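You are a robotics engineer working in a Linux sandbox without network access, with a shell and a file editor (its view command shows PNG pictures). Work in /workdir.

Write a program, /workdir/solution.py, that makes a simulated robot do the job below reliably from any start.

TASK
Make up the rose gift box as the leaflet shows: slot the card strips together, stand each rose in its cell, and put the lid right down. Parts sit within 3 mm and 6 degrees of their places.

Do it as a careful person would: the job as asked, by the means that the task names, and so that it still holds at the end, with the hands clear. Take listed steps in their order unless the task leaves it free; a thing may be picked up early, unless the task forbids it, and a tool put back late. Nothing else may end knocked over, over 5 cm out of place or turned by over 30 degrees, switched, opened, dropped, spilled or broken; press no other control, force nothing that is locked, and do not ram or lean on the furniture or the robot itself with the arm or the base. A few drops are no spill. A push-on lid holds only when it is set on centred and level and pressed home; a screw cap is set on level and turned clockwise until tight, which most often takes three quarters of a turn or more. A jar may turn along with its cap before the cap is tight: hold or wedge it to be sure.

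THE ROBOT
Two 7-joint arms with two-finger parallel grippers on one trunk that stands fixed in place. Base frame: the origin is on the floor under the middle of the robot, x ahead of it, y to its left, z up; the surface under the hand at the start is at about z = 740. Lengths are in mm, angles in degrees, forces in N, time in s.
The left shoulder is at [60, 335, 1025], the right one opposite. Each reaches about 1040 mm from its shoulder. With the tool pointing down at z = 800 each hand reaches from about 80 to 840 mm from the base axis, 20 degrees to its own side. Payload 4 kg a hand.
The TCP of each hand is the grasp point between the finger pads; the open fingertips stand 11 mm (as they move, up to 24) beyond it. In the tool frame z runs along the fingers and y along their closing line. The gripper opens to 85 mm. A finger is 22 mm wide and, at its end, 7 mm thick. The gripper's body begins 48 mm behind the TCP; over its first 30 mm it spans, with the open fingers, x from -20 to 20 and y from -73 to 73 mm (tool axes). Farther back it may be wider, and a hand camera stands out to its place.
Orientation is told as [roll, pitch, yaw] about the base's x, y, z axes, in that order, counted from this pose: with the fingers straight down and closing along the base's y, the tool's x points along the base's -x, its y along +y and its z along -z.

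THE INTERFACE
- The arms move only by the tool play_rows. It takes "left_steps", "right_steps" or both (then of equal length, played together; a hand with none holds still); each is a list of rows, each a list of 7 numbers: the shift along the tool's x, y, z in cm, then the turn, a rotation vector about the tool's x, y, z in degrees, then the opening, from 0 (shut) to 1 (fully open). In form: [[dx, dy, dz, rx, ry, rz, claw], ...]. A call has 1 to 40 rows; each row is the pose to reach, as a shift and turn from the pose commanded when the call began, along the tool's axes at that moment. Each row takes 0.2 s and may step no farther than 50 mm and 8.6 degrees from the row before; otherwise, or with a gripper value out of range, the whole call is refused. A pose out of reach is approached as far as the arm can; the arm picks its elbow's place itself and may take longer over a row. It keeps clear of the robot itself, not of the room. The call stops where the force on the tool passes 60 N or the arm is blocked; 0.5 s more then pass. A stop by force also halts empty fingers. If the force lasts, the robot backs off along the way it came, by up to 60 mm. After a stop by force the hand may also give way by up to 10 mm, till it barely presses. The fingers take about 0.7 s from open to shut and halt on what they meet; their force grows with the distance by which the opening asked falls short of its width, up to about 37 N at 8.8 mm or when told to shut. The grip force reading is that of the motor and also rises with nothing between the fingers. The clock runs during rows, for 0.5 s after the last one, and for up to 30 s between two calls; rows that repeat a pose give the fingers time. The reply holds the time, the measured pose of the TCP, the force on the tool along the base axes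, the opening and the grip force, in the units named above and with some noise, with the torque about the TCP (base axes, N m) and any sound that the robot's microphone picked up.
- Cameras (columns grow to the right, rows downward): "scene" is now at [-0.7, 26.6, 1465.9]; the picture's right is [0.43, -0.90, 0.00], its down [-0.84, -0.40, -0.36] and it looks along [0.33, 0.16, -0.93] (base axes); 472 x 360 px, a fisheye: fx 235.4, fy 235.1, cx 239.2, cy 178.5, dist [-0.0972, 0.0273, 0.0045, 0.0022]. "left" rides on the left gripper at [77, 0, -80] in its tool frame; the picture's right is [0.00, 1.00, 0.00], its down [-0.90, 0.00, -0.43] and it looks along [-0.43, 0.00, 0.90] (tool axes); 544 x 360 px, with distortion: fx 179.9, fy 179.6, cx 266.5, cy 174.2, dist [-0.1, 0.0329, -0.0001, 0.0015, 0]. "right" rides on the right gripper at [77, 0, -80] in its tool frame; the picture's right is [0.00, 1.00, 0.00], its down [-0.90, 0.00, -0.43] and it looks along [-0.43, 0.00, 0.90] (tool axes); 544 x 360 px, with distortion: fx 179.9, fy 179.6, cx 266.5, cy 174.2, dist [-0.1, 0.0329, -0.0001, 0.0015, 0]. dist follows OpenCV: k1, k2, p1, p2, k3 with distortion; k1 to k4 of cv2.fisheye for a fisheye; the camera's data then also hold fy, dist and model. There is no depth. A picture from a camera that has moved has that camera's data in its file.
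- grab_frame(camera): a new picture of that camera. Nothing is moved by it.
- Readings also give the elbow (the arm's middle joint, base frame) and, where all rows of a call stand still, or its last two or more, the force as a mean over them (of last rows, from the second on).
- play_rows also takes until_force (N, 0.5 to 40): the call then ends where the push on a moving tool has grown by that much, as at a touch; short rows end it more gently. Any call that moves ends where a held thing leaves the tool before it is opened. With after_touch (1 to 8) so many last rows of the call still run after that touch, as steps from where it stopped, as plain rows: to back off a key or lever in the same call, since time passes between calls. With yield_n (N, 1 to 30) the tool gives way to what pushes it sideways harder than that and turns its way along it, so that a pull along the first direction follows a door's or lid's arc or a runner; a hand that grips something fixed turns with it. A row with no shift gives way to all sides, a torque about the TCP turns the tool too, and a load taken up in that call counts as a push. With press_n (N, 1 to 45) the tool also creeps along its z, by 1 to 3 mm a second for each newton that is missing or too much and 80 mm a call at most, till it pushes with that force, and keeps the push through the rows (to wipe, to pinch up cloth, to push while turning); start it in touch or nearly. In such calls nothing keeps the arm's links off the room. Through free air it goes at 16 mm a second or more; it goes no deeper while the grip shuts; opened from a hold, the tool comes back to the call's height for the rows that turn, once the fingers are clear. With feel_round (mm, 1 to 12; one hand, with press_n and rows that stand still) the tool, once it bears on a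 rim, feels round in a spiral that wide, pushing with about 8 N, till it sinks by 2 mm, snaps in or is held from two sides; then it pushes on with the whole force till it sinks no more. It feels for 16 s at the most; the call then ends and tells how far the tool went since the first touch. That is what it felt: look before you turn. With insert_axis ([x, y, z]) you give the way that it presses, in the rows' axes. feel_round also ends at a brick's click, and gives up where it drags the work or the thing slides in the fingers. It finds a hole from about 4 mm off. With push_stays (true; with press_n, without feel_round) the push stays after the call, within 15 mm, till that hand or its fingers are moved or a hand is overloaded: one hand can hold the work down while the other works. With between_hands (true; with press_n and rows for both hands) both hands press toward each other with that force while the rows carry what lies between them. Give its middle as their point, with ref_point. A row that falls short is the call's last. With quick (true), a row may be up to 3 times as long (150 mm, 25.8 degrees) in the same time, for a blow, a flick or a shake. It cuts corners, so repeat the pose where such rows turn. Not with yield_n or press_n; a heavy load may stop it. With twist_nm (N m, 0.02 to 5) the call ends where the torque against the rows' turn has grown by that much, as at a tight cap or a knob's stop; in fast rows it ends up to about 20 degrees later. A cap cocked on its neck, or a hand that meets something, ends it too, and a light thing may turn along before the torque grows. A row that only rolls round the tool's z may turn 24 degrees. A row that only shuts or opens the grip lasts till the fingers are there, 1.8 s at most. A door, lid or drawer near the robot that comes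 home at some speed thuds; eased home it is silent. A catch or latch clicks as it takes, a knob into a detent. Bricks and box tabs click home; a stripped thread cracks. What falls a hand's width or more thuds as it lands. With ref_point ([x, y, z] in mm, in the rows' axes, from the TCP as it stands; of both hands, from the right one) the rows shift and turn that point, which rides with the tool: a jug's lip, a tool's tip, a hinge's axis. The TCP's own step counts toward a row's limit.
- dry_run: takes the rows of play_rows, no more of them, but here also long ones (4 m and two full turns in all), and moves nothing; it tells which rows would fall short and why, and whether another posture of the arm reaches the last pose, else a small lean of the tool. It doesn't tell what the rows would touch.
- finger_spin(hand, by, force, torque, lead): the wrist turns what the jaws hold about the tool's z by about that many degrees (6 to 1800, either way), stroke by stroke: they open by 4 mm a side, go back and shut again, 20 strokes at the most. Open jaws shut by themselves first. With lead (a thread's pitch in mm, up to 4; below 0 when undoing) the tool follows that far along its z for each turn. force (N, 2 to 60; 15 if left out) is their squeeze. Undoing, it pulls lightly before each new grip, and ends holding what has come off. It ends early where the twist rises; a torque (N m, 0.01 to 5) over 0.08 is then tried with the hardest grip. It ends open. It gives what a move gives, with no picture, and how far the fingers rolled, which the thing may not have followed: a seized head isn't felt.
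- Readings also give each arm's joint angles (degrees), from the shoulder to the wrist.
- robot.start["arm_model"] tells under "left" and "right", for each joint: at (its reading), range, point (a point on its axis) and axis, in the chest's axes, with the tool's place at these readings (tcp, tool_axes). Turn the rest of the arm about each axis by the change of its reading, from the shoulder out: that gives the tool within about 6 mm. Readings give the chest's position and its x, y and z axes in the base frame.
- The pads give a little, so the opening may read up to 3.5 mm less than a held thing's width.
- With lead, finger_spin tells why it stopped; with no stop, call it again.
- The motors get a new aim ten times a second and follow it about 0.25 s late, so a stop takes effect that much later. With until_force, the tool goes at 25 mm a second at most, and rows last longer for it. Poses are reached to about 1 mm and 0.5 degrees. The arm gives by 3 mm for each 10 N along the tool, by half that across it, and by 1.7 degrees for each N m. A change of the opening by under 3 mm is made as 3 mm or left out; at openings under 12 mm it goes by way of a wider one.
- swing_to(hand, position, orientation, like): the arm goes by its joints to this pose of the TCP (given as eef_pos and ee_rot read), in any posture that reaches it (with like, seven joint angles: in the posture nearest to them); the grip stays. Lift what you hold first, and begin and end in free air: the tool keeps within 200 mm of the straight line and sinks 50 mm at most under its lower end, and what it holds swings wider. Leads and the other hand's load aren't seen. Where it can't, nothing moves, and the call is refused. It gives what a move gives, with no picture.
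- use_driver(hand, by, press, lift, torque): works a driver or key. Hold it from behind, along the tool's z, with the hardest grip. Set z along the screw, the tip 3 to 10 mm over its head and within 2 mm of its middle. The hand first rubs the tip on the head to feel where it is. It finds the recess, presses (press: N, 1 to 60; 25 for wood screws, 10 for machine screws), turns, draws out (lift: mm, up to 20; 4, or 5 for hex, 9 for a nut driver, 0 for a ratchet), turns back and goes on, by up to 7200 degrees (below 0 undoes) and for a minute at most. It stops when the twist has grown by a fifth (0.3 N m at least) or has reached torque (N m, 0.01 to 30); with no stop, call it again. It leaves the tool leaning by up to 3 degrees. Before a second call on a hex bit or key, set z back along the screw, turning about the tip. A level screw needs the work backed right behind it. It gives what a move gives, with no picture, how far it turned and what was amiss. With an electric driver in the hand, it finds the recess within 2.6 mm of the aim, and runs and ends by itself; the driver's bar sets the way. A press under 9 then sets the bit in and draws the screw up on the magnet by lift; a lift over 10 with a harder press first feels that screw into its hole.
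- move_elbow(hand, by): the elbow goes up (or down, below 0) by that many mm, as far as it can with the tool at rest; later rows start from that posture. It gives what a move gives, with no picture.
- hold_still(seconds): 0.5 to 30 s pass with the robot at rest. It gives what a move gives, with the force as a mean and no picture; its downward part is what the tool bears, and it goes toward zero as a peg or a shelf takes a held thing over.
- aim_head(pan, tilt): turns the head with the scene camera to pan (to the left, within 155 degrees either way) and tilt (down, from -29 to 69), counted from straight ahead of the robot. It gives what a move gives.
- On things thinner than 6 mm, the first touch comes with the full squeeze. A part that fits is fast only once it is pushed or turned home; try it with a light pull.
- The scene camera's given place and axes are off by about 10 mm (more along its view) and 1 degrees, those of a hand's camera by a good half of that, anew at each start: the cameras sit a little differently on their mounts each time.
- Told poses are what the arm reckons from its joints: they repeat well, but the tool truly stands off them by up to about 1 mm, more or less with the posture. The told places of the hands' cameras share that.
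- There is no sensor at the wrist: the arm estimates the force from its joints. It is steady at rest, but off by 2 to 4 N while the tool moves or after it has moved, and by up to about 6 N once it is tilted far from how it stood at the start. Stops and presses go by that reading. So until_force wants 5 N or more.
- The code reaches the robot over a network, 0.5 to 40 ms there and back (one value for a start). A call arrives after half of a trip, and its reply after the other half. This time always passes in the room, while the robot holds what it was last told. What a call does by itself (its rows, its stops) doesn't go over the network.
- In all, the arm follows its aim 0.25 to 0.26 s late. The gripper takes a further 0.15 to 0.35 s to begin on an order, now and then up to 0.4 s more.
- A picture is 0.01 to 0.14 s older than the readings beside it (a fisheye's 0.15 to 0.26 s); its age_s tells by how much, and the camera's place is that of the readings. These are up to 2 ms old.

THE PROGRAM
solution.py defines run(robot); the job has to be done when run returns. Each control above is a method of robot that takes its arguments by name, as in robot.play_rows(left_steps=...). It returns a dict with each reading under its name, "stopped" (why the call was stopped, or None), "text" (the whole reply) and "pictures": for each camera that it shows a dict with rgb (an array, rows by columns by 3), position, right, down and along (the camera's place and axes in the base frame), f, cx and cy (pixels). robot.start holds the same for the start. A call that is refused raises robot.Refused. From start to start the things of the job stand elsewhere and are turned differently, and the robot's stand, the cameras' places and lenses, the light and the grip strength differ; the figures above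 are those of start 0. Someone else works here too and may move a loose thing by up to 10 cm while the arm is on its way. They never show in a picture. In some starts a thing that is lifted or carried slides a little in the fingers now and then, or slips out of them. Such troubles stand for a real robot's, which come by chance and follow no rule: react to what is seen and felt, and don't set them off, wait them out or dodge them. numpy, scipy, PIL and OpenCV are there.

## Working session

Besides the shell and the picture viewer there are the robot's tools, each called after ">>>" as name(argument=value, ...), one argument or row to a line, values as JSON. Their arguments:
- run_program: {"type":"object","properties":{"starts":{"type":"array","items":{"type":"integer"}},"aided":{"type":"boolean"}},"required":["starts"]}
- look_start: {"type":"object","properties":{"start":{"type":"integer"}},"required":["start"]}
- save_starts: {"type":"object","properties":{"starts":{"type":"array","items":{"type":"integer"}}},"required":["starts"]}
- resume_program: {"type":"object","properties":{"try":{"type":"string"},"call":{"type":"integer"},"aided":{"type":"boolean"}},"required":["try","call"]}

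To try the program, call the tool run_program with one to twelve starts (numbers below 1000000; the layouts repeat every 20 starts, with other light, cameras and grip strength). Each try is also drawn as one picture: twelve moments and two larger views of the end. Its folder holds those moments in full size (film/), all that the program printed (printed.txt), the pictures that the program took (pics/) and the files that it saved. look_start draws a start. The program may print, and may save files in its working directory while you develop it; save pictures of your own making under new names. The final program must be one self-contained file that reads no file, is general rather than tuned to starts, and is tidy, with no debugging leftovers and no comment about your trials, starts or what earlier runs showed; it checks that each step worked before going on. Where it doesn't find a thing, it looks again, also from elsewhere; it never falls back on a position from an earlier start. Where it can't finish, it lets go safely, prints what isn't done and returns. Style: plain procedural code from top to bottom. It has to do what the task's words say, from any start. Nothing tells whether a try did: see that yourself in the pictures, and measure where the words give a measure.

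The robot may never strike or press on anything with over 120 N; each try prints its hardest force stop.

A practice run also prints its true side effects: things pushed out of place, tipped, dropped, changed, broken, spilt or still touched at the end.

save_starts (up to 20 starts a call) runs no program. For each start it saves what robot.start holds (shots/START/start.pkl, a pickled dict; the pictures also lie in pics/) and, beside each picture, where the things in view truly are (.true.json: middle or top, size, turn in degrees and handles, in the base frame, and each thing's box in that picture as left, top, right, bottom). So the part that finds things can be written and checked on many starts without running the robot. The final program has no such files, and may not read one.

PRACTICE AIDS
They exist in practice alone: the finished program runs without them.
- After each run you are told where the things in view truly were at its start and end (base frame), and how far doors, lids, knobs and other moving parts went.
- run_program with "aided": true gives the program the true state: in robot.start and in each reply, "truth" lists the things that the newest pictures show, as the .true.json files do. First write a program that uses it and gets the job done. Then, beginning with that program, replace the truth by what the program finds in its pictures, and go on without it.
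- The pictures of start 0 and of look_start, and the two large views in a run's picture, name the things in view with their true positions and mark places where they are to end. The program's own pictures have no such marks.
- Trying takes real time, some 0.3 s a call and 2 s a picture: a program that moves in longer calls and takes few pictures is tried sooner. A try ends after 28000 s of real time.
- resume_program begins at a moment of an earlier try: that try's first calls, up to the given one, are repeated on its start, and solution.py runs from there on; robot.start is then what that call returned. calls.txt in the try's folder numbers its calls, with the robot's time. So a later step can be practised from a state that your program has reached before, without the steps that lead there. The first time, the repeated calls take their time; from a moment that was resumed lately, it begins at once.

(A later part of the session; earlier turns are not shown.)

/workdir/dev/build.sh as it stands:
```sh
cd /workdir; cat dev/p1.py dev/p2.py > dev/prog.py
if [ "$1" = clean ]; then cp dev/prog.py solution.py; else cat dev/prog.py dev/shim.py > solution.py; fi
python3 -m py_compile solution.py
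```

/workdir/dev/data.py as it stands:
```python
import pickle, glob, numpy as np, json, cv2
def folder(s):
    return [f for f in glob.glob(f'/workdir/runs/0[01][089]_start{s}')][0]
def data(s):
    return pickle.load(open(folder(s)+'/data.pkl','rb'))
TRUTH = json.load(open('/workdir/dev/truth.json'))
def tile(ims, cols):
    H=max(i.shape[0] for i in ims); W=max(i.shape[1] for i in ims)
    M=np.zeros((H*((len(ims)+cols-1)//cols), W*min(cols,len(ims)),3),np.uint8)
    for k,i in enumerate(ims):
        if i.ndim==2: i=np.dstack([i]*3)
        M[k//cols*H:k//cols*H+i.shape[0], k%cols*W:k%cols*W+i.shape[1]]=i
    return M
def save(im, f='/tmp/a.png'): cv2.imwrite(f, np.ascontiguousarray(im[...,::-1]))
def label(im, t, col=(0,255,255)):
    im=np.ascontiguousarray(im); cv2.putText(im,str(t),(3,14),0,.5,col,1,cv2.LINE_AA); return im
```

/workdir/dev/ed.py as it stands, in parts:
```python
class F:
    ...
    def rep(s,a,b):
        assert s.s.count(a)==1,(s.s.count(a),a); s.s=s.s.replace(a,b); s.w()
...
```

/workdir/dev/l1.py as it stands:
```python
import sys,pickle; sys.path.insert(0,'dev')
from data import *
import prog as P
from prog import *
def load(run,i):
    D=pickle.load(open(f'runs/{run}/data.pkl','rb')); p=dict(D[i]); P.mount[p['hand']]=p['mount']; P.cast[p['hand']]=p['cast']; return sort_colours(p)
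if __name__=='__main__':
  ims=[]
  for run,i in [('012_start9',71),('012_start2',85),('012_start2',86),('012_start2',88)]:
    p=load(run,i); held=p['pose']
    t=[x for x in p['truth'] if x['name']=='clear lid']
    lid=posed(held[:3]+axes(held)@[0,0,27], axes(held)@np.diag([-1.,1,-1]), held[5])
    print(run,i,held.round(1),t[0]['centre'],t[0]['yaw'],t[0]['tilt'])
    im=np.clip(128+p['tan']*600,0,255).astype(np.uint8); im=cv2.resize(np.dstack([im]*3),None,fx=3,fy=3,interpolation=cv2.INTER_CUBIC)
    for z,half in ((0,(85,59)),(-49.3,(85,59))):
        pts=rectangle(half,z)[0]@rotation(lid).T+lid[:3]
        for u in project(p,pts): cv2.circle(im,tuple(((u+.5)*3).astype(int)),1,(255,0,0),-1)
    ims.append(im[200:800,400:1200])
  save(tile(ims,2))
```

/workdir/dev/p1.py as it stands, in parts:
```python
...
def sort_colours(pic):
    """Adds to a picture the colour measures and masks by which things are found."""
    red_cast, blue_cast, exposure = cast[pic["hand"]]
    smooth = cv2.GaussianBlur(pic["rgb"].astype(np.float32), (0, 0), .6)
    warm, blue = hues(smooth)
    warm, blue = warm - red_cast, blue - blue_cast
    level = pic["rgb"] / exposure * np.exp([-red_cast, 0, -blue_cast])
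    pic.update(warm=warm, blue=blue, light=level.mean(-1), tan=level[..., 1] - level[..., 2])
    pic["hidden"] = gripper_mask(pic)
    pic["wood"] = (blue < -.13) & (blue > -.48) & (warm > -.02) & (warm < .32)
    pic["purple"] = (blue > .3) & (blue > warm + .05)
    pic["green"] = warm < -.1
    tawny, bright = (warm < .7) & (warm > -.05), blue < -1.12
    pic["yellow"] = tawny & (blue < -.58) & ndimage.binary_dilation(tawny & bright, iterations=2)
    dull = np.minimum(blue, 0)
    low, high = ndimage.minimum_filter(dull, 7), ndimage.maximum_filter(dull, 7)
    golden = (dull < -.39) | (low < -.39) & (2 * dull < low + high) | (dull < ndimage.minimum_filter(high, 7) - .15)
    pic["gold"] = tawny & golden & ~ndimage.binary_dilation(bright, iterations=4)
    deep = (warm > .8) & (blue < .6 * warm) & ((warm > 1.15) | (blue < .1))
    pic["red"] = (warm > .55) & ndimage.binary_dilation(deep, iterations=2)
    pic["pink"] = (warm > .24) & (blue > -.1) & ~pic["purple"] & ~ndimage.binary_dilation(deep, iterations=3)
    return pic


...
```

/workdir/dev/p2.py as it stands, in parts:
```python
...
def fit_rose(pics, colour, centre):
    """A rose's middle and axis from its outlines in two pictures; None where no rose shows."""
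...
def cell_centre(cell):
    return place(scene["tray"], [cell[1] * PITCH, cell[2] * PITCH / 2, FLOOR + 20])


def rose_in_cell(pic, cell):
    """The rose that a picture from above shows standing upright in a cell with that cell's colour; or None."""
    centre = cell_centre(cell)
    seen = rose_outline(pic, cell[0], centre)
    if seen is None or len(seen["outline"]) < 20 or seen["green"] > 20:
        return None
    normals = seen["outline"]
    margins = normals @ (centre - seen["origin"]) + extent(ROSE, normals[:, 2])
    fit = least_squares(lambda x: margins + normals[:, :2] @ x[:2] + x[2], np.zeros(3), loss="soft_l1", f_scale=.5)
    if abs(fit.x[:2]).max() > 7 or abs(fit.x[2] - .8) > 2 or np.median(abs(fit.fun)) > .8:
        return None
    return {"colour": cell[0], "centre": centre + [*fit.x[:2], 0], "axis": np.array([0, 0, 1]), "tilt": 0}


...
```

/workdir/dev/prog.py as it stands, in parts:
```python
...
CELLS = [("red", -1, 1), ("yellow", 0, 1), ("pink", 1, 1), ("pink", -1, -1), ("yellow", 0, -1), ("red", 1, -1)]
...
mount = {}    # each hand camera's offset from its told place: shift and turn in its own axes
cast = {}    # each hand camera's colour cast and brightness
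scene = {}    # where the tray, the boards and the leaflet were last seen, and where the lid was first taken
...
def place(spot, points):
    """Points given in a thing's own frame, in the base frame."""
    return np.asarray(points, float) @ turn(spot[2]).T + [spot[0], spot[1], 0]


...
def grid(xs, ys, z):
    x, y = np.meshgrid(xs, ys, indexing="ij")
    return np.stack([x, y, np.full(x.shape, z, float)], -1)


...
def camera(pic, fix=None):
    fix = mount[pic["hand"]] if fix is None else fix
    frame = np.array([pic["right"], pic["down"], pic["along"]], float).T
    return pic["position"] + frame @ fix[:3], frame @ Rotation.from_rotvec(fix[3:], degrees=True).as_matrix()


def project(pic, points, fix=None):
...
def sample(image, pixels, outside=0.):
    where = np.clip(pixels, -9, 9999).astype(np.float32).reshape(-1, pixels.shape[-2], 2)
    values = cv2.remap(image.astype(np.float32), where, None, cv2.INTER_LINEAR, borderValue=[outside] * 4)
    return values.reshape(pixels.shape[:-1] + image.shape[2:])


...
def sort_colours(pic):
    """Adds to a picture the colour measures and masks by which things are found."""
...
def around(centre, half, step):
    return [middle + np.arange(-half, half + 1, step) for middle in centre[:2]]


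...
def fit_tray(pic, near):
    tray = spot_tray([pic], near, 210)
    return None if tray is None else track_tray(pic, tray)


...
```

View /tmp/a.png

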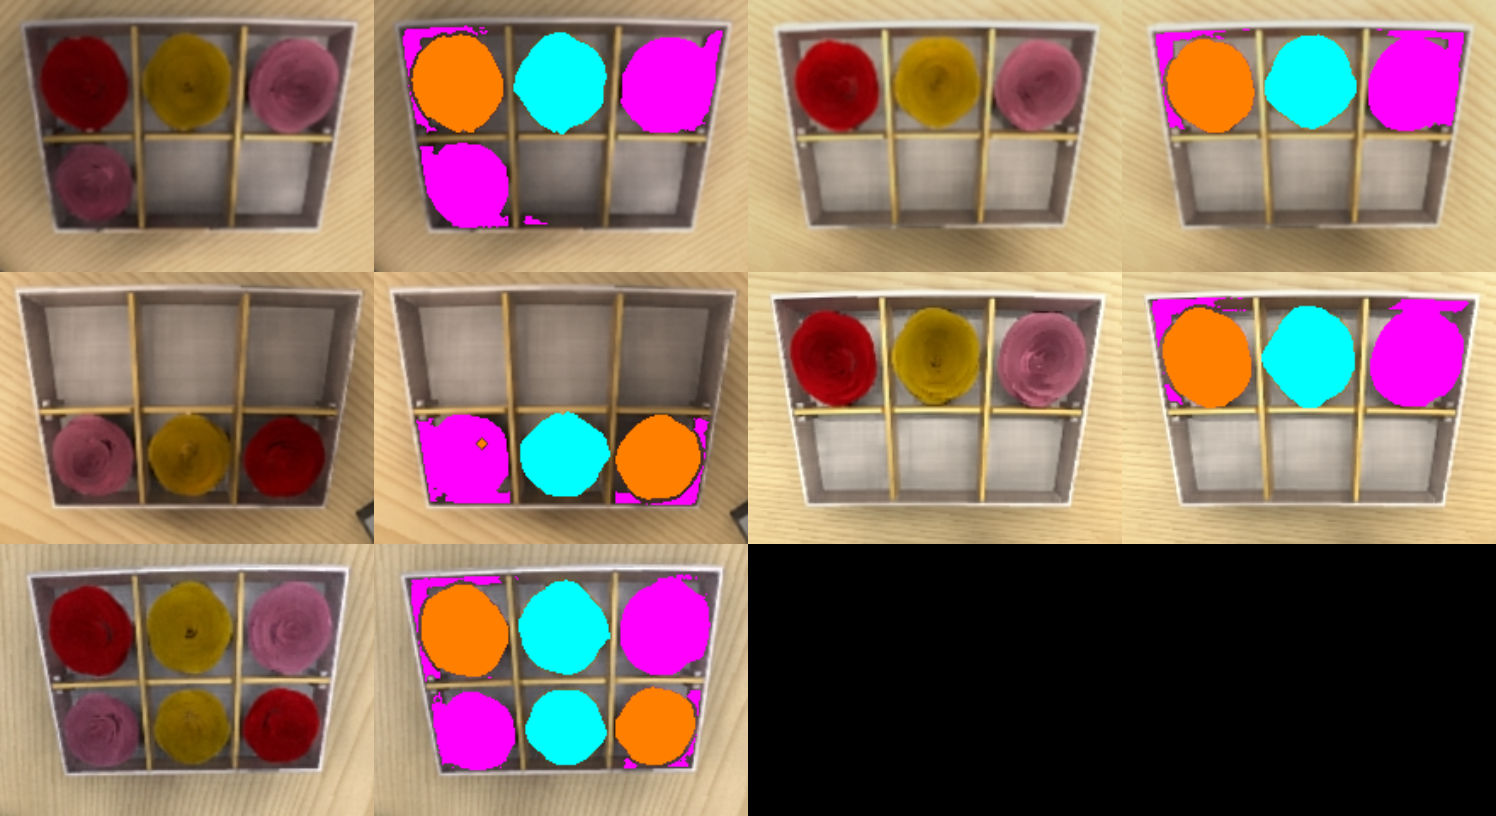

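```bash
cd /workdir && cat > /tmp/d.py <<'E'
import sys; sys.path.insert(0,'dev')
from l1 import *
ims=[]
for run,i in (('019_start0',174),('019_start4',195),('019_start8',256)):
    p=load(run,i); P.scene.update(p['scene'])
    u,v=project(p,place(P.scene['tray'],[0,0,770])).astype(int); v=max(v,80)
    rgb=p['rgb'].astype(float)
    chs=[p['warm']*255/.8, (rgb[...,0]-rgb[...,1])*4, -p['blue']*200+30]
    for c in chs:
        c=cv2.applyColorMap(np.clip(c,0,255).astype(np.uint8),cv2.COLORMAP_TURBO)[...,::-1]
        ims.append(cv2.resize(c[v-75:v+75,u-110:u+110],None,fx=2.2,fy=2.2,interpolation=cv2.INTER_NEAREST))
save(tile(ims,3))
E
python3 /tmp/d.py
```

```text
(no output)
```

View /tmp/a.png

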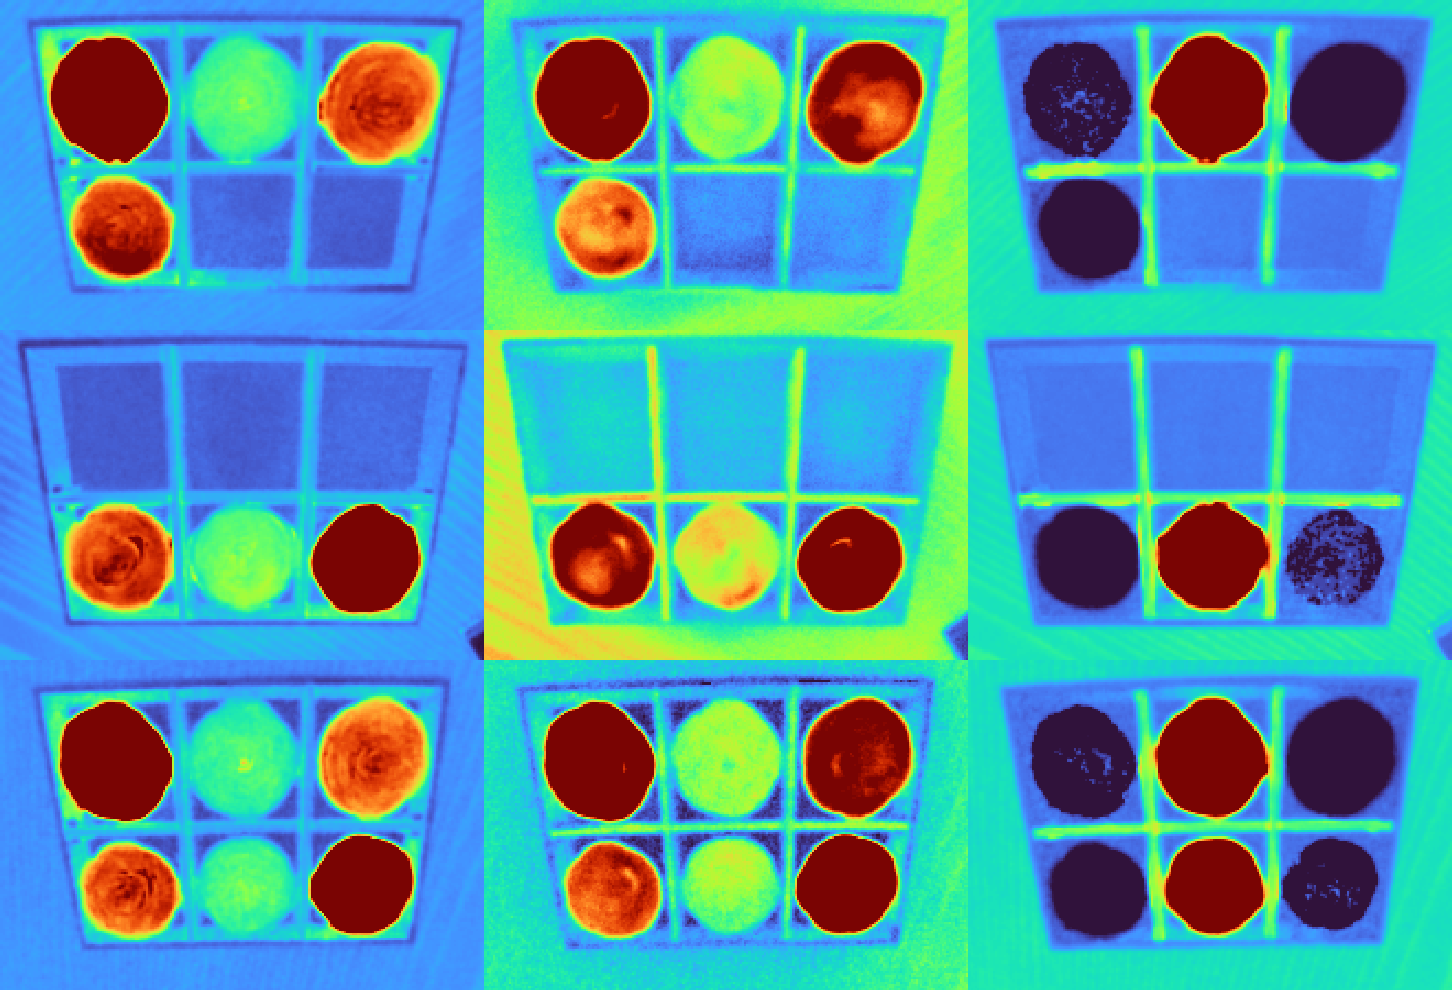

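```bash
cd /workdir && cat > /tmp/e.py <<'E'
import sys; sys.path.insert(0,'dev')
from ed import F
f=F('dev/p1.py')
f.rep('''    pic["pink"] = (warm > .24) & (blue > -.1) & ~pic["purple"] & ~ndimage.binary_dilation(deep, iterations=3)
''','''    rosy = ndimage.gaussian_filter(level[..., 0] - level[..., 1], .6)
    rosy = (warm > .24) & (blue > -.1) & (rosy > .07) & (2 * rosy > ndimage.maximum_filter(rosy, 9))
    pic["pink"] = rosy & ~pic["purple"] & ~ndimage.binary_dilation(deep, iterations=3)
''')
E
cat dev/ed.py; python3 /tmp/e.py; sh dev/build.sh; python3 /tmp/c.py 019_start0 019_start3 019_start4 019_start10 019_start8 2>&1 | cut -c1-220; ls dev; ls runs | tr '\n' ' '
```

```text
class F:
    def __init__(s,p): s.p=p; s.s=open(p).read()
    def rep(s,a,b):
        assert s.s.count(a)==1,(s.s.count(a),a); s.s=s.s.replace(a,b); s.w()
    def cut(s,a,b,new):
        i=s.s.index(a); j=s.s.index(b,i) if b else len(s.s); s.s=s.s[:i]+new+s.s[j:]; s.w()
    def w(s): open(s.p,'w').write(s.s)
start0 174 [ 0.3 -1.5] b0.9 m0.3 [ 1.2 -1.4] b0.9 m0.6 [ 1.2 -0.8] b0.8 m0.4 [ 0.8 -1.3] b0.7 m0.3 - -
start3 171 [-0.1 -0.4] b0.8 m0.3 [ 0.3 -0.5] b0.6 m0.7 [ 0.1 -1.4] b0.9 m0.4 - - -
start4 195 [ 0.3 -1.5] b1.1 m0.3 [-0.2 -1. ] b1.4 m0.6 [ 0.3 -1.1] b0.9 m0.2 - - -
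start10 172 [ 0.1 -0.6] b0.9 m0.3 [-0.4 -0.3] b1.1 m0.5 [ 0.4 -1.2] b0.7 m0.3 - - -
start8 256 [-0.2 -1.2] b1.0 m0.4 [ 0.3 -0.3] b0.7 m0.4 [ 0.  -0.3] b0.8 m0.2 [-0.6 -1.9] b1.0 m0.3 [ 0.2 -1.5] b0.7 m0.4 [ 0.8 -0.5] b1.2 m0.3
build.sh
c1.py
c2.py
c3.py
c4.py
c5.py
c6.py
c7.py
c8.py
c9.py
data.py
e1.py
ed.py
ev.py
eye.py
fix.pkl
hl.sh
ib.sh
inj.py
l1.py
l2.py
l3.py
lib0.py
mont.py
motion.py
old_p1.txt
old_p2.txt
p1.py
p2.py
prog.py
r1.py
r2.py
res.py
s1.py
sec.sh
shim.py
slides.py
t1.py
truth.json
v0.py
x1.py
x2.py
x3.py
x4.py
xb.sh
xlib.py
002_start1 003_start2 004_start2 005_start2 006_start2 007_start5 008_start4 009_start0 009_start1 009_start10 009_start2 009_start3 009_start5 009_start6 009_start7 009_start8 009_start9 010_start11 010_start12 010_start13 010_start14 010_start15 010_start16 010_start17 010_start18 010_start19 011_start10 012_start2 012_start9 013_start0 013_start1 013_start3 013_start4 013_start5 013_start6 013_start7 013_start8 014_start1 015_start1 016_start1 017_start1 017_start2 017_start5 018_start1 018_start2 018_start5 018_start6 018_start7 018_start9 019_start0 019_start10 019_start3 019_start4 019_start8 
```

View /tmp/a.png

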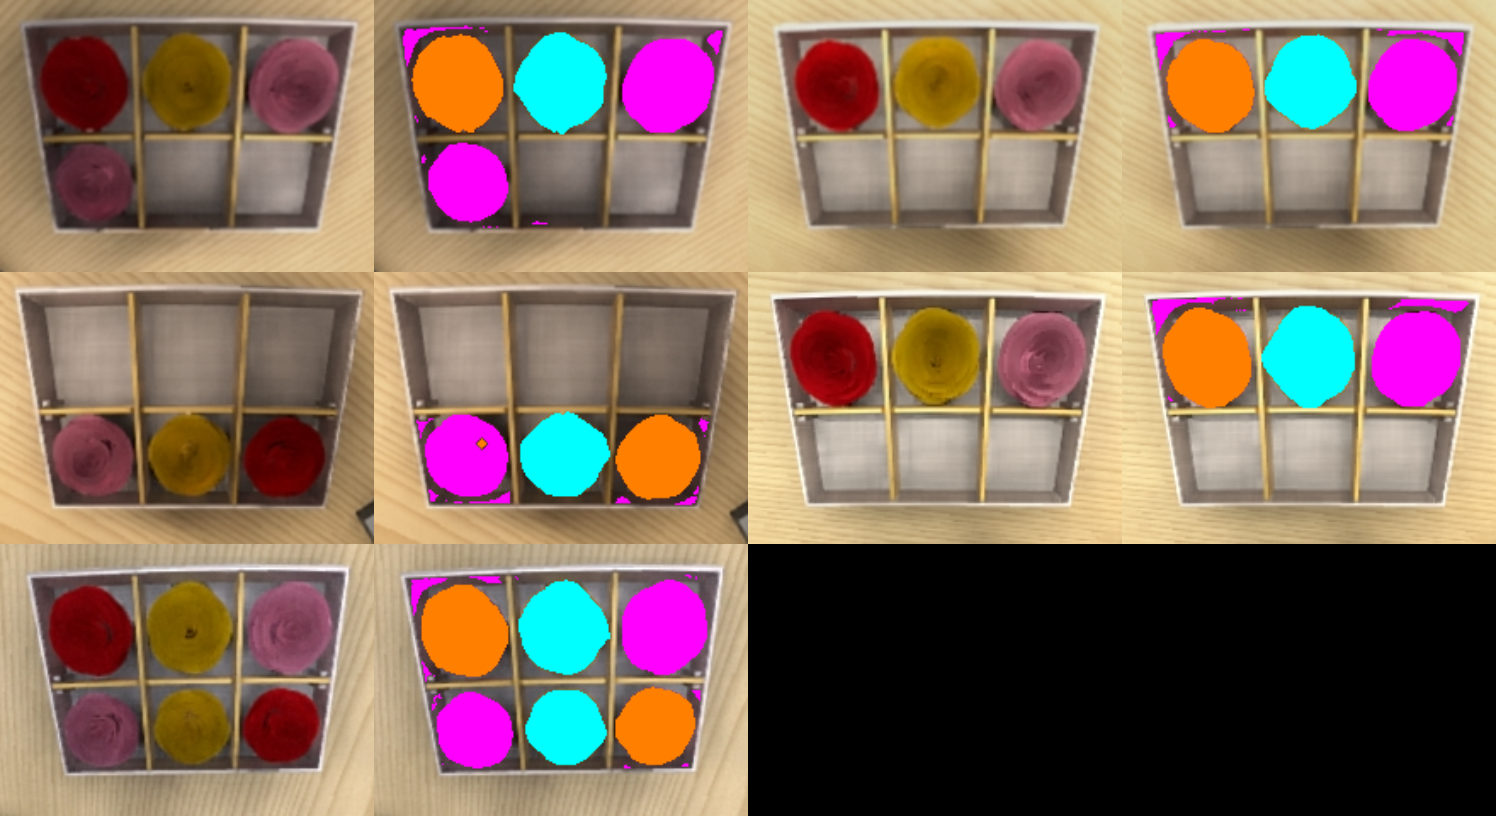

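```bash
cd /workdir && cat dev/ev.py; sed -n 1,40p dev/r2.py | cut -c1-200; python3 - <<'E'
import pickle
D=pickle.load(open('runs/019_start8/data.pkl','rb'))
for t in D[256]['truth'][:4]: print(t)
E
```

```text
"""Evaluate a state (truth list): offsets of parts from their places."""
import numpy as np, pickle, sys
def turn(y):
    c,s=np.cos(np.radians(y)),np.sin(np.radians(y)); return np.array([[c,-s],[s,c]])
def report(truth, tray=None):
    t=[x for x in truth if x['name']=='gift tray']
    if not t: return 'no tray'
    t=t[0]; c=np.array(t['centre'][:2]); yaw=t['yaw']
    out=['tray %s y%s'%(t['centre'],yaw)]
    for x in truth:
        p=(np.array(x['centre'][:2])-c)@turn(yaw); z=x['centre'][2]
        if np.abs(p).max()>100: continue
        if x['name']=='rolled rose':
            q=np.array([np.round(p[0]/52.5)*52.5,np.sign(p[1])*26.25]); out.append('R(%.1f,%.1f z%d t%d)'%(*(p-q),z,x['tilt']))
        elif 'strip' in x['name'] and 'board' not in x['name']:
            out.append('S(%.1f,%.1f z%d y%d t%d)'%(*p,z,(x['yaw']-yaw)%180,x['tilt']))
        elif 'lid' in x['name']: out.append('L(%.1f,%.1f z%d y%d t%d)'%(*p,z,(x['yaw']-yaw+90)%180-90,x['tilt']))
    return ' '.join(out)
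if __name__=='__main__':
    D=pickle.load(open(sys.argv[1]+'/data.pkl','rb'))
    for i in map(int,sys.argv[2:]): print(i, report(D[i]['truth']))
import sys; sys.path.insert(0,'dev')
from l1 import *
np.set_printoptions(suppress=True,precision=2,linewidth=170)
for g,e in [([337.9,-302.2,818.3,-.1,45,-121.9],[2.7,-2.7,13.6,-.6,.3,.1]),([337.6,-302.1,854.2,.2,45,-121.9],[1.1,-1.1,6.3,.2,.1,.3]),([337.6,-302.1,784.2,.2,45,-121.9],[3.4,-3.9,22.5,-.5,.1,.4])]:
    print(stretch('right',np.array(g)),stretch('right',np.array(g)+e))
import glob
rows=[]
for s in range(20):
    D=data(s); T=TRUTH[str(s)]; ys=[];gs=[]
    for p in D:
        p=dict(p)
        if 'hand' not in p or 'pose' not in p: continue
        p.setdefault('width',85)
        P.mount[p['hand']]=np.zeros(6)
        try:
            learn_cast(p) if p['pose'][2]>1000 else None
            sort_colours(p)
        except Exception as ex: continue
        m=(p['blue']<-.58)&(p['warm']<.7)&(p['warm']>-.05)&~p['hidden']
        lab,n=ndimage.label(m)
        for k in range(1,n+1):
            c=lab==k
            if c.sum()<60: continue
            yy,xx=np.nonzero(c); w=on_level(p,[[xx.mean(),yy.mean()]],765)[0]
            t=min(T,key=lambda t:np.linalg.norm(t['centre'][:2]-w[:2]))
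            if np.linalg.norm(t['centre'][:2]-w[:2])>25: continue
            if t['name']=='rolled rose':
                e=ndimage.binary_erosion(c,iterations=2)
                if e.sum()>30 and np.median(p['warm'][e])<.6: ys.append(np.percentile(p['blue'][e],[50,90]))
            elif 'strip' in t['name'] and 'board' not in t['name']: gs.append(np.percentile(p['blue'][c],[1,50]))
    print(s,'rose med/90 max',np.max(ys,0) if ys else None,'strip 1/med min',np.min(gs,0) if gs else None,len(ys),len(gs))
{'name': 'gift tray', 'centre': [555.0, 10.0, 755.0], 'size': [174.0, 122.0, 30.0], 'yaw': -168.0, 'tilt': 0, 'foot_top_z': [740.0, 770.0]}
{'name': 'long card strip', 'centre': [555.0, 10.0, 757.0], 'size': [155.0, 2.0, 26.0], 'yaw': -168.0, 'tilt': 0, 'foot_top_z': [744.0, 770.0]}
{'name': 'short card strip', 'centre': [530.0, 5.0, 757.0], 'size': [102.0, 2.0, 26.0], 'yaw': -79.0, 'tilt': 1, 'foot_top_z': [744.0, 770.0]}
{'name': 'short card strip', 'centre': [581.0, 16.0, 757.0], 'size': [102.0, 2.0, 26.0], 'yaw': -79.0, 'tilt': 0, 'foot_top_z': [744.0, 770.0]}
```

```bash
cd /workdir && cat > /tmp/f.py <<'E'
import sys,re,glob; sys.path.insert(0,'dev')
from l1 import *
np.set_printoptions(suppress=True,precision=1,linewidth=200)
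# fit_rose on all logged pairs of pictures (pink only), against truth
rows=[]
for d in sorted(glob.glob('runs/01[0-9]_start*')):
    try: D=pickle.load(open(d+'/data.pkl','rb')); L=open(d+'/log.txt').read().split('\n')
    except Exception: continue
    last=None
    for l in L:
        m=re.match(r'\s+pic (\d+) call',l)
        if m: last=int(m[1])
        if 'fit_rose' in l and last:
            pics=[]
            for i in (last-1,last):
                p=dict(D[i]); p.setdefault('width',85)
                if 'cast' not in p or len(p['cast'])!=3: break
                P.mount[p['hand']]=p['mount']; P.cast[p['hand']]=p['cast']; pics.append(sort_colours(p))
            if len(pics)<2 or not pics[0]['truth']: continue
            o=camera(pics[0])[0]
            t=min([t for t in pics[0]['truth'] if t['name']=='rolled rose'],key=lambda t:np.linalg.norm(t['centre'][:2]-o[:2]))
            c=np.array(t['centre']); px=project(pics[0],c[None]+grid(*around([0,0],16,2.),0).reshape(-1,3))
            col=max(('red','yellow','pink'),key=lambda n:sample(pics[0][n],px).mean())
            if col!='pink': continue
            r=fit_rose(pics,col,c+[2,-2,0])
            rows.append((d[5:],last,t['tilt'],None if r is None else np.r_[r['centre']-c,r['tilt']-t['tilt']]))
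up=np.array([r[3] for r in rows if r[2]<10 and r[3] is not None]); print('upright',len(up),up.mean(0),up.std(0),abs(up).max(0))
for r in rows:
    if r[3] is None or r[2]>=10: print(*r)
E
python3 /tmp/f.py
cat > /tmp/g.py <<'E'
import sys,re,glob; sys.path.insert(0,'dev')
from l1 import *
np.set_printoptions(suppress=True,precision=2,linewidth=200)
for d in sorted(glob.glob('runs/%s_start*'%sys.argv[1])):
    D=pickle.load(open(d+'/data.pkl','rb'))
    idx=[int(re.search(r'pic (\d+) call',l)[1]) for l in open(d+'/log.txt').read().split('== fill_cell')[1:] if 'pic ' in l]
    E=[];T=[];B=[]
    for i in idx:
        p=dict(D[i]); P.mount[p['hand']]=p['mount']; P.cast[p['hand']]=p['cast']; sort_colours(p); P.scene.update(p['scene'])
        tr=fit_tray(p,p['scene']['tray'])
        if tr is None: continue
        P.scene['tray']=tr; tt=[t for t in p['truth'] if t['name']=='gift tray'][0]; T.append(tr[:2]-tt['centre'][:2])
        for c in CELLS:
            r=rose_in_cell(p,c); t=min([t for t in p['truth'] if t['name']=='rolled rose'],key=lambda t:np.linalg.norm(t['centre']-cell_centre(c)))
            there=np.linalg.norm(t['centre']-cell_centre(c))<8 and t['tilt']<6
            if r is not None and there: E.append(r['centre'][:2]-t['centre'][:2])
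            elif r is not None or there: B.append((i,c,r is not None,t['centre'],t['tilt']))
    E=np.array(E); print(d[5:],'tray err',np.mean(T,0),'rose err',E.mean(0),'sd',E.std(0),len(E),'wrong',B)
E
python3 /tmp/g.py 019
```

```text
upright 110 [ 0.1 -0.5  1.4  0. ] [0.5 0.7 0.7 0. ] [1.4 1.9 3.1 0. ]
012_start2 50 180 [-0.2 -0.7  0.3 -1. ]
012_start2 52 134 [ 0.2 -0.5  1.2 -1.4]
012_start2 54 64 [-0.1 -1.4 -0.2 -5.1]
013_start6 50 180 [-0.8 -0.6 -0.3 -0.7]
013_start6 52 134 [-0.3 -0.4  0.6  0.2]
013_start6 54 64 [-1.  -1.5 -0.3  1.8]
019_start3 120 180 [-0.2 -0.8  0.3 -1.6]
019_start3 122 134 [ 0.4 -1.7 -0.6  3.4]
019_start3 124 64 [-0.4 -1.  -1.2 -3.4]
019_start3 184 90 [ 0.  -0.4  1.7 -2.1]
019_start4 136 180 [-1.1 -0.8  0.3 -1.1]
019_start4 138 134 [-0.2 -1.6  0.7  0.2]
019_start4 140 64 [-0.9 -1.9 -0.7 -2. ]
019_start8 134 79 [ 1.4 -1.2  0.2  7.9]
019_start8 136 64 [ 0.2 -1.2 -1.  -2.6]
019_start8 233 81 [ 1.  -0.9  1.4  2. ]
019_start0 tray err [ 0.03 -0.57] rose err [ 0.65 -1.22] sd [0.36 0.47] 52 wrong []
019_start10 tray err [-0.05 -0.99] rose err [ 0.01 -0.69] sd [0.21 0.36] 34 wrong []
019_start3 tray err [-0.21 -1.45] rose err [-0.13 -0.75] sd [0.26 0.35] 33 wrong []
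019_start4 tray err [ 0.08 -1.27] rose err [ 0.15 -1.23] sd [0.31 0.38] 36 wrong []
019_start8 tray err [ 0.71 -1.23] rose err [ 0.49 -0.97] sd [0.55 0.54] 120 wrong []
```

```bash
cd /workdir && sed -i 's/abs(fit.x\[2\] - .8) > 2 or/abs(fit.x[2] - .9) > 1.2 or/' dev/p2.py && sh dev/build.sh && grep -n "fit.x\[2\] - .9" solution.py
```

```text
1021:    if abs(fit.x[:2]).max() > 7 or abs(fit.x[2] - .9) > 1.2 or np.median(abs(fit.fun)) > .8:
```

>>> run_program(
  starts=[3,4,10,11,12,13,14,15],
  aided=true,
)

```text
start 3: the program ran to its end; ended at 1228 s after 767 calls; force stops 0; side effects: none; picture: runs/020_start3/film.png
truly, at the start (base frame, mm): gift tray middle [611.0, 81.0, 755.0], turned 120.0 degrees; long card strip middle [490.0, 382.0, 757.0], turned -69.0 degrees; short card strip middle [452.0, 368.0, 757.0], turned -69.0 degrees; short card strip middle [415.0, 354.0, 757.0], turned -69.0 degrees; rolled rose middle [703.0, -161.0, 760.0], turned 128.0 degrees; rolled rose middle [523.0, -139.0, 774.0], turned 128.0 degrees; rolled rose middle [561.0, -223.0, 774.0], turned 5.0 degrees; rolled rose middle [499.0, -426.0, 760.0], turned 105.0 degrees; rolled rose middle [685.0, -287.0, 761.0], turned 159.0 degrees; rolled rose middle [493.0, -229.0, 774.0], turned -97.0 degrees; clear lid middle [645.0, 300.0, 784.0], turned 21.0 degrees; gift rose board middle [543.0, -236.0, 747.0], turned -97.0 degrees; card strip board middle [518.0, 393.0, 747.0], turned -69.0 degrees; gift box leaflet middle [877.0, 9.0, 873.0], turned -85.0 degrees
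truly, at the end (base frame, mm): gift tray middle [612.0, 81.0, 755.0], turned 119.0 degrees; long card strip middle [612.0, 81.0, 757.0], turned -61.0 degrees; short card strip middle [625.0, 58.0, 757.0], turned -151.0 degrees; short card strip middle [599.0, 104.0, 757.0], turned -151.0 degrees; rolled rose middle [614.0, 22.0, 764.0], turned -60.0 degrees; rolled rose middle [588.0, 68.0, 764.0], turned -38.0 degrees; rolled rose middle [660.0, 48.0, 764.0], turned 97.0 degrees; rolled rose middle [563.0, 114.0, 764.0], turned -84.0 degrees; rolled rose middle [634.0, 94.0, 764.0], turned -102.0 degrees; rolled rose middle [609.0, 139.0, 764.0], turned 62.0 degrees; clear lid middle [613.0, 81.0, 779.0], turned -61.0 degrees; card strip board middle [517.0, 393.0, 747.0], turned -69.0 degrees; gift rose board middle [543.0, -236.0, 747.0], turned -97.0 degrees; satin petal box middle [410.0, -605.0, 755.0], turned -91.0 degrees; hair clip box middle [510.0, -605.0, 756.0], turned -90.0 degrees; shipping label middle [615.0, -650.0, 815.0], turned -90.0 degrees
Trouble with card strip 1: it has slipped out of the hand
Trouble with rose 6 (red): it has slipped out of the hand
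Trouble with rose 6 (red): it has slipped out of the hand
The gift box is made up.

start 4: the program ran to its end; ended at 1152 s after 682 calls; force stops 0; side effects: none; picture: runs/020_start4/film.png
truly, at the start (base frame, mm): gift tray middle [663.0, 151.0, 755.0], turned -58.0 degrees; long card strip middle [545.0, 446.0, 757.0], turned -109.0 degrees; short card strip middle [508.0, 459.0, 757.0], turned -109.0 degrees; short card strip middle [470.0, 471.0, 757.0], turned -109.0 degrees; rolled rose middle [740.0, -76.0, 760.0], turned 70.0 degrees; rolled rose middle [602.0, 4.0, 760.0], turned 175.0 degrees; rolled rose middle [620.0, -130.0, 774.0], turned -92.0 degrees; rolled rose middle [565.0, -317.0, 760.0], turned -48.0 degrees; rolled rose middle [769.0, -177.0, 760.0], turned 61.0 degrees; rolled rose middle [520.0, -127.0, 774.0], turned -92.0 degrees; clear lid middle [715.0, 432.0, 785.0], turned -96.0 degrees; gift rose board middle [570.0, -129.0, 747.0], turned -92.0 degrees; card strip board middle [574.0, 436.0, 747.0], turned -109.0 degrees
truly, at the end (base frame, mm): gift tray middle [664.0, 151.0, 755.0], turned -58.0 degrees; long card strip middle [664.0, 151.0, 757.0], turned -58.0 degrees; short card strip middle [651.0, 173.0, 757.0], turned -148.0 degrees; short card strip middle [678.0, 128.0, 757.0], turned -149.0 degrees; rolled rose middle [668.0, 92.0, 764.0], turned -148.0 degrees; rolled rose middle [685.0, 164.0, 764.0], turned -58.0 degrees; rolled rose middle [713.0, 120.0, 764.0], turned -7.0 degrees; rolled rose middle [613.0, 182.0, 764.0], turned 87.0 degrees; rolled rose middle [640.0, 137.0, 764.0], turned -69.0 degrees; rolled rose middle [658.0, 209.0, 764.0], turned -12.0 degrees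; clear lid middle [665.0, 151.0, 779.0], turned -58.0 degrees; satin petal box middle [460.0, -555.0, 755.0], turned -91.0 degrees; card strip board middle [574.0, 436.0, 747.0], turned -109.0 degrees; hair clip box middle [560.0, -555.0, 756.0], turned -90.0 degrees; shipping label middle [665.0, -600.0, 815.0], turned -90.0 degrees; gift rose board middle [570.0, -129.0, 747.0], turned -92.0 degrees
Trouble with card strip 2: it has slipped out of the hand
The gift box is made up.

start 10: the program ran to its end; ended at 736 s after 467 calls; force stops 0; side effects: none; picture: runs/020_start10/film.png
truly, at the start (base frame, mm): gift tray middle [593.0, 21.0, 755.0], turned 97.0 degrees; long card strip middle [553.0, 319.0, 757.0], turned -88.0 degrees; short card strip middle [513.0, 317.0, 757.0], turned -88.0 degrees; short card strip middle [473.0, 316.0, 757.0], turned -88.0 degrees; rolled rose middle [615.0, -120.0, 760.0], turned 79.0 degrees; rolled rose middle [512.0, -173.0, 774.0], turned 175.0 degrees; rolled rose middle [643.0, -259.0, 774.0], turned -91.0 degrees; rolled rose middle [553.0, -418.0, 760.0], turned -124.0 degrees; rolled rose middle [643.0, -335.0, 774.0], turned -91.0 degrees; rolled rose middle [566.0, -268.0, 774.0], turned -90.0 degrees; clear lid middle [717.0, 358.0, 786.0], turned 76.0 degrees; gift rose board middle [593.0, -258.0, 747.0], turned -91.0 degrees; card strip board middle [583.0, 320.0, 747.0], turned -88.0 degrees
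truly, at the end (base frame, mm): gift tray middle [591.0, 20.0, 755.0], turned 97.0 degrees; long card strip middle [591.0, 20.0, 757.0], turned -83.0 degrees; short card strip middle [588.0, 46.0, 757.0], turned -173.0 degrees; short card strip middle [594.0, -6.0, 757.0], turned -174.0 degrees; rolled rose middle [610.0, 75.0, 764.0], turned 142.0 degrees; rolled rose middle [564.0, 16.0, 764.0], turned -113.0 degrees; rolled rose middle [558.0, 69.0, 764.0], turned -6.0 degrees; rolled rose middle [622.0, -30.0, 764.0], turned -13.0 degrees; rolled rose middle [617.0, 23.0, 764.0], turned 37.0 degrees; rolled rose middle [570.0, -36.0, 764.0], turned -6.0 degrees; clear lid middle [592.0, 19.0, 779.0], turned 97.0 degrees; card strip board middle [583.0, 320.0, 747.0], turned -88.0 degrees; gift rose board middle [593.0, -258.0, 747.0], turned -91.0 degrees; satin petal box middle [460.0, -655.0, 755.0], turned -91.0 degrees; hair clip box middle [560.0, -655.0, 756.0], turned -90.0 degrees
Trouble with rose 2 (yellow): it has slipped out of the hand
Trouble with rose 3 (pink): the fingers didn't get hold of it
The gift box is made up.

start 11: the program ran to its end; ended at 904 s after 577 calls; force stops 0; side effects: none; picture: runs/020_start11/film.png
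truly, at the start (base frame, mm): gift tray middle [626.0, 61.0, 755.0], turned -136.0 degrees; long card strip middle [544.0, 381.0, 757.0], turned -92.0 degrees; short card strip middle [504.0, 382.0, 757.0], turned -92.0 degrees; short card strip middle [464.0, 383.0, 757.0], turned -92.0 degrees; rolled rose middle [744.0, -154.0, 760.0], turned 73.0 degrees; rolled rose middle [526.0, -50.0, 760.0], turned 169.0 degrees; rolled rose middle [636.0, -237.0, 774.0], turned -93.0 degrees; rolled rose middle [494.0, -342.0, 774.0], turned -118.0 degrees; rolled rose middle [654.0, -443.0, 763.0], turned -75.0 degrees; rolled rose middle [574.0, -227.0, 774.0], turned -21.0 degrees; clear lid middle [703.0, 414.0, 789.0], turned -17.0 degrees; gift rose board middle [586.0, -234.0, 747.0], turned -93.0 degrees; card strip board middle [574.0, 380.0, 747.0], turned -92.0 degrees
truly, at the end (base frame, mm): gift tray middle [626.0, 59.0, 755.0], turned -137.0 degrees; long card strip middle [626.0, 59.0, 757.0], turned -136.0 degrees; short card strip middle [607.0, 41.0, 757.0], turned -47.0 degrees; short card strip middle [644.0, 77.0, 757.0], turned -46.0 degrees; rolled rose middle [682.0, 76.0, 764.0], turned -14.0 degrees; rolled rose middle [643.0, 41.0, 764.0], turned 177.0 degrees; rolled rose middle [605.0, 5.0, 764.0], turned -66.0 degrees; rolled rose middle [645.0, 115.0, 764.0], turned -91.0 degrees; rolled rose middle [607.0, 78.0, 764.0], turned 44.0 degrees; rolled rose middle [569.0, 43.0, 764.0], turned 50.0 degrees; clear lid middle [627.0, 59.0, 779.0], turned -137.0 degrees; card strip board middle [572.0, 380.0, 747.0], turned -92.0 degrees; satin petal box middle [460.0, -605.0, 755.0], turned -91.0 degrees; gift rose board middle [586.0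, -234.0, 747.0], turned -93.0 degrees; hair clip box middle [560.0, -605.0, 756.0], turned -90.0 degrees; shipping label middle [665.0, -650.0, 815.0], turned -90.0 degrees
The gift box is made up.

start 12: the program ran to its end; ended at 684 s after 433 calls; force stops 0; side effects: none; picture: runs/020_start12/film.png
truly, at the start (base frame, mm): gift tray middle [659.0, 11.0, 755.0], turned 178.0 degrees; long card strip middle [542.0, 341.0, 757.0], turned -90.0 degrees; short card strip middle [502.0, 341.0, 757.0], turned -90.0 degrees; short card strip middle [462.0, 341.0, 757.0], turned -90.0 degrees; rolled rose middle [653.0, -121.0, 774.0], turned -22.0 degrees; rolled rose middle [539.0, -132.0, 774.0], turned -80.0 degrees; rolled rose middle [594.0, -208.0, 774.0], turned 82.0 degrees; rolled rose middle [556.0, -280.0, 774.0], turned 20.0 degrees; rolled rose middle [653.0, -381.0, 760.0], turned 161.0 degrees; rolled rose middle [520.0, -199.0, 774.0], turned -98.0 degrees; clear lid middle [720.0, 392.0, 787.0], turned -145.0 degrees; card strip board middle [572.0, 341.0, 747.0], turned -90.0 degrees; gift rose board middle [569.0, -206.0, 747.0], turned -98.0 degrees
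truly, at the end (base frame, mm): gift tray middle [660.0, 11.0, 755.0], turned 178.0 degrees; long card strip middle [660.0, 11.0, 757.0], turned -2.0 degrees; short card strip middle [633.0, 11.0, 757.0], turned -92.0 degrees; short card strip middle [686.0, 10.0, 757.0], turned -92.0 degrees; rolled rose middle [608.0, 39.0, 764.0], turned -48.0 degrees; rolled rose middle [659.0, -15.0, 764.0], turned -112.0 degrees; rolled rose middle [605.0, -13.0, 764.0], turned 70.0 degrees; rolled rose middle [711.0, 35.0, 764.0], turned -64.0 degrees; rolled rose middle [660.0, 37.0, 764.0], turned 157.0 degrees; rolled rose middle [710.0, -17.0, 764.0], turned -121.0 degrees; clear lid middle [660.0, 11.0, 779.0], turned 178.0 degrees; card strip board middle [571.0, 341.0, 747.0], turned -90.0 degrees; satin petal box middle [460.0, -605.0, 755.0], turned -91.0 degrees; gift rose board middle [569.0, -206.0, 747.0], turned -98.0 degrees; hair clip box middle [560.0, -605.0, 756.0], turned -90.0 degrees; shipping label middle [665.0, -650.0, 815.0], turned -90.0 degrees
The gift box is made up.

start 13: the program ran to its end; ended at 685 s after 449 calls; force stops 0; side effects: none; picture: runs/020_start13/film.png
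truly, at the start (base frame, mm): gift tray middle [450.0, -111.0, 755.0], turned 18.0 degrees; long card strip middle [398.0, 210.0, 757.0], turned -98.0 degrees; short card strip middle [359.0, 216.0, 757.0], turned -98.0 degrees; short card strip middle [319.0, 221.0, 757.0], turned -98.0 degrees; rolled rose middle [642.0, -331.0, 763.0], turned -51.0 degrees; rolled rose middle [397.0, -291.0, 774.0], turned 118.0 degrees; rolled rose middle [456.0, -390.0, 774.0], turned -106.0 degrees; rolled rose middle [347.0, -505.0, 760.0], turned 138.0 degrees; rolled rose middle [539.0, -454.0, 761.0], turned 106.0 degrees; rolled rose middle [392.0, -381.0, 774.0], turned -88.0 degrees; clear lid middle [565.0, 244.0, 786.0], turned 147.0 degrees; gift rose board middle [408.0, -376.0, 747.0], turned -106.0 degrees; card strip board middle [428.0, 206.0, 747.0], turned -98.0 degrees; gift box leaflet middle [729.0, -126.0, 873.0], turned -83.0 degrees
truly, at the end (base frame, mm): gift tray middle [451.0, -112.0, 755.0], turned 18.0 degrees; long card strip middle [451.0, -112.0, 757.0], turned -162.0 degrees; short card strip middle [426.0, -121.0, 757.0], turned -72.0 degrees; short card strip middle [476.0, -104.0, 757.0], turned -72.0 degrees; rolled rose middle [509.0, -120.0, 764.0], turned -71.0 degrees; rolled rose middle [459.0, -137.0, 764.0], turned 124.0 degrees; rolled rose middle [409.0, -153.0, 764.0], turned -86.0 degrees; rolled rose middle [492.0, -71.0, 764.0], turned -179.0 degrees; rolled rose middle [442.0, -88.0, 764.0], turned 131.0 degrees; rolled rose middle [393.0, -103.0, 764.0], turned -47.0 degrees; clear lid middle [452.0, -112.0, 779.0], turned 18.0 degrees; gift rose board middle [408.0, -376.0, 747.0], turned -106.0 degrees; card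 strip board middle [428.0, 206.0, 747.0], turned -98.0 degrees
The gift box is made up.

start 14: the program ran to its end; ended at 650 s after 418 calls; force stops 0; side effects: none; picture: runs/020_start14/film.png
truly, at the start (base frame, mm): gift tray middle [516.0, 45.0, 755.0], turned -160.0 degrees; long card strip middle [430.0, 351.0, 757.0], turned -102.0 degrees; short card strip middle [391.0, 360.0, 757.0], turned -102.0 degrees; short card strip middle [351.0, 368.0, 757.0], turned -102.0 degrees; rolled rose middle [555.0, -105.0, 760.0], turned -150.0 degrees; rolled rose middle [478.0, -166.0, 760.0], turned -58.0 degrees; rolled rose middle [510.0, -320.0, 774.0], turned 118.0 degrees; rolled rose middle [429.0, -382.0, 774.0], turned 102.0 degrees; rolled rose middle [534.0, -456.0, 774.0], turned 152.0 degrees; rolled rose middle [441.0, -302.0, 774.0], turned -115.0 degrees; clear lid middle [583.0, 331.0, 789.0], turned -22.0 degrees; gift rose board middle [487.0, -322.0, 747.0], turned -115.0 degrees; card strip board middle [459.0, 345.0, 747.0], turned -102.0 degrees; gift box leaflet middle [788.0, -23.0, 873.0], turned -84.0 degrees
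truly, at the end (base frame, mm): gift tray middle [517.0, 45.0, 755.0], turned -160.0 degrees; long card strip middle [516.0, 45.0, 757.0], turned -160.0 degrees; short card strip middle [492.0, 35.0, 757.0], turned -71.0 degrees; short card strip middle [541.0, 54.0, 757.0], turned -70.0 degrees; rolled rose middle [574.0, 38.0, 764.0], turned -160.0 degrees; rolled rose middle [508.0, 70.0, 764.0], turned -67.0 degrees; rolled rose middle [476.0, 3.0, 764.0], turned 132.0 degrees; rolled rose middle [557.0, 87.0, 764.0], turned 124.0 degrees; rolled rose middle [526.0, 21.0, 764.0], turned 180.0 degrees; rolled rose middle [458.0, 52.0, 764.0], turned -74.0 degrees; clear lid middle [517.0, 45.0, 779.0], turned -161.0 degrees; card strip board middle [458.0, 346.0, 747.0], turned -102.0 degrees; gift rose board middle [487.0, -322.0, 747.0], turned -115.0 degrees; satin petal box middle [360.0, -655.0, 755.0], turned -91.0 degrees; hair clip box middle [460.0, -655.0, 756.0], turned -90.0 degrees; shipping label middle [565.0, -700.0, 815.0], turned -90.0 degrees
The gift box is made up.

start 15: the program ran to its end; ended at 854 s after 560 calls; force stops 0; side effects: gift rose1 on the floor; picture: runs/020_start15/film.png
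truly, at the start (base frame, mm): gift tray middle [514.0, 0.0, 755.0], turned 58.0 degrees; long card strip middle [415.0, 270.0, 757.0], turned -86.0 degrees; short card strip middle [375.0, 267.0, 757.0], turned -86.0 degrees; short card strip middle [336.0, 264.0, 757.0], turned -86.0 degrees; rolled rose middle [445.0, -100.0, 760.0], turned 85.0 degrees; rolled rose middle [390.0, -76.0, 761.0], turned -174.0 degrees; rolled rose middle [509.0, -284.0, 774.0], turned -85.0 degrees; rolled rose middle [421.0, -462.0, 760.0], turned 92.0 degrees; rolled rose middle [696.0, -363.0, 761.0], turned 61.0 degrees; rolled rose middle [430.0, -283.0, 774.0], turned -72.0 degrees; clear lid middle [555.0, 333.0, 789.0], turned 144.0 degrees; card strip board middle [445.0, 272.0, 747.0], turned -86.0 degrees; gift rose board middle [459.0, -289.0, 747.0], turned -85.0 degrees; gift box leaflet middle [776.0, -33.0, 873.0], turned -79.0 degrees
truly, at the end (base frame, mm): gift tray middle [515.0, -1.0, 755.0], turned 58.0 degrees; long card strip middle [515.0, -1.0, 757.0], turned -122.0 degrees; short card strip middle [529.0, 22.0, 757.0], turned -32.0 degrees; short card strip middle [502.0, -23.0, 757.0], turned -31.0 degrees; rolled rose middle [445.0, -100.0, 760.0], turned 85.0 degrees; rolled rose middle [161.0, -341.0, 20.0], turned -130.0 degrees; rolled rose middle [510.0, -59.0, 764.0], turned -37.0 degrees; rolled rose middle [521.0, 57.0, 764.0], turned 166.0 degrees; rolled rose middle [493.0, 13.0, 764.0], turned -122.0 degrees; rolled rose middle [466.0, -32.0, 764.0], turned -29.0 degrees; clear lid middle [555.0, 333.0, 789.0], turned 144.0 degrees; gift rose board middle [459.0, -289.0, 747.0], turned -85.0 degrees; card strip board middle [446.0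, 272.0, 747.0], turned -86.0 degrees; satin petal box middle [360.0, -705.0, 755.0], turned -91.0 degrees; hair clip box middle [460.0, -705.0, 756.0], turned -90.0 degrees
Trouble with card strip 1: it has slipped out of the hand
Trouble with rose 5 (yellow): it has slipped out of the hand
Trouble with rose 5 (yellow): it isn't to be seen
Trouble with rose 5 (yellow): it isn't to be seen
Trouble with rose 5 (yellow): it isn't to be seen
Trouble with rose 5 (yellow): it isn't to be seen
Trouble with rose 5 (yellow): it isn't to be seen
Trouble with rose 5 (yellow): it isn't to be seen
Trouble with rose 5 (yellow): it isn't to be seen
Trouble with rose 5 (yellow): it isn't to be seen
Trouble with rose 5 (yellow): it isn't to be seen
Trouble with rose 5 (yellow): it isn't to be seen
Trouble with rose 5 (yellow): it isn't to be seen
Not done: rose 5 (yellow), rose 6 (red), the lid
```

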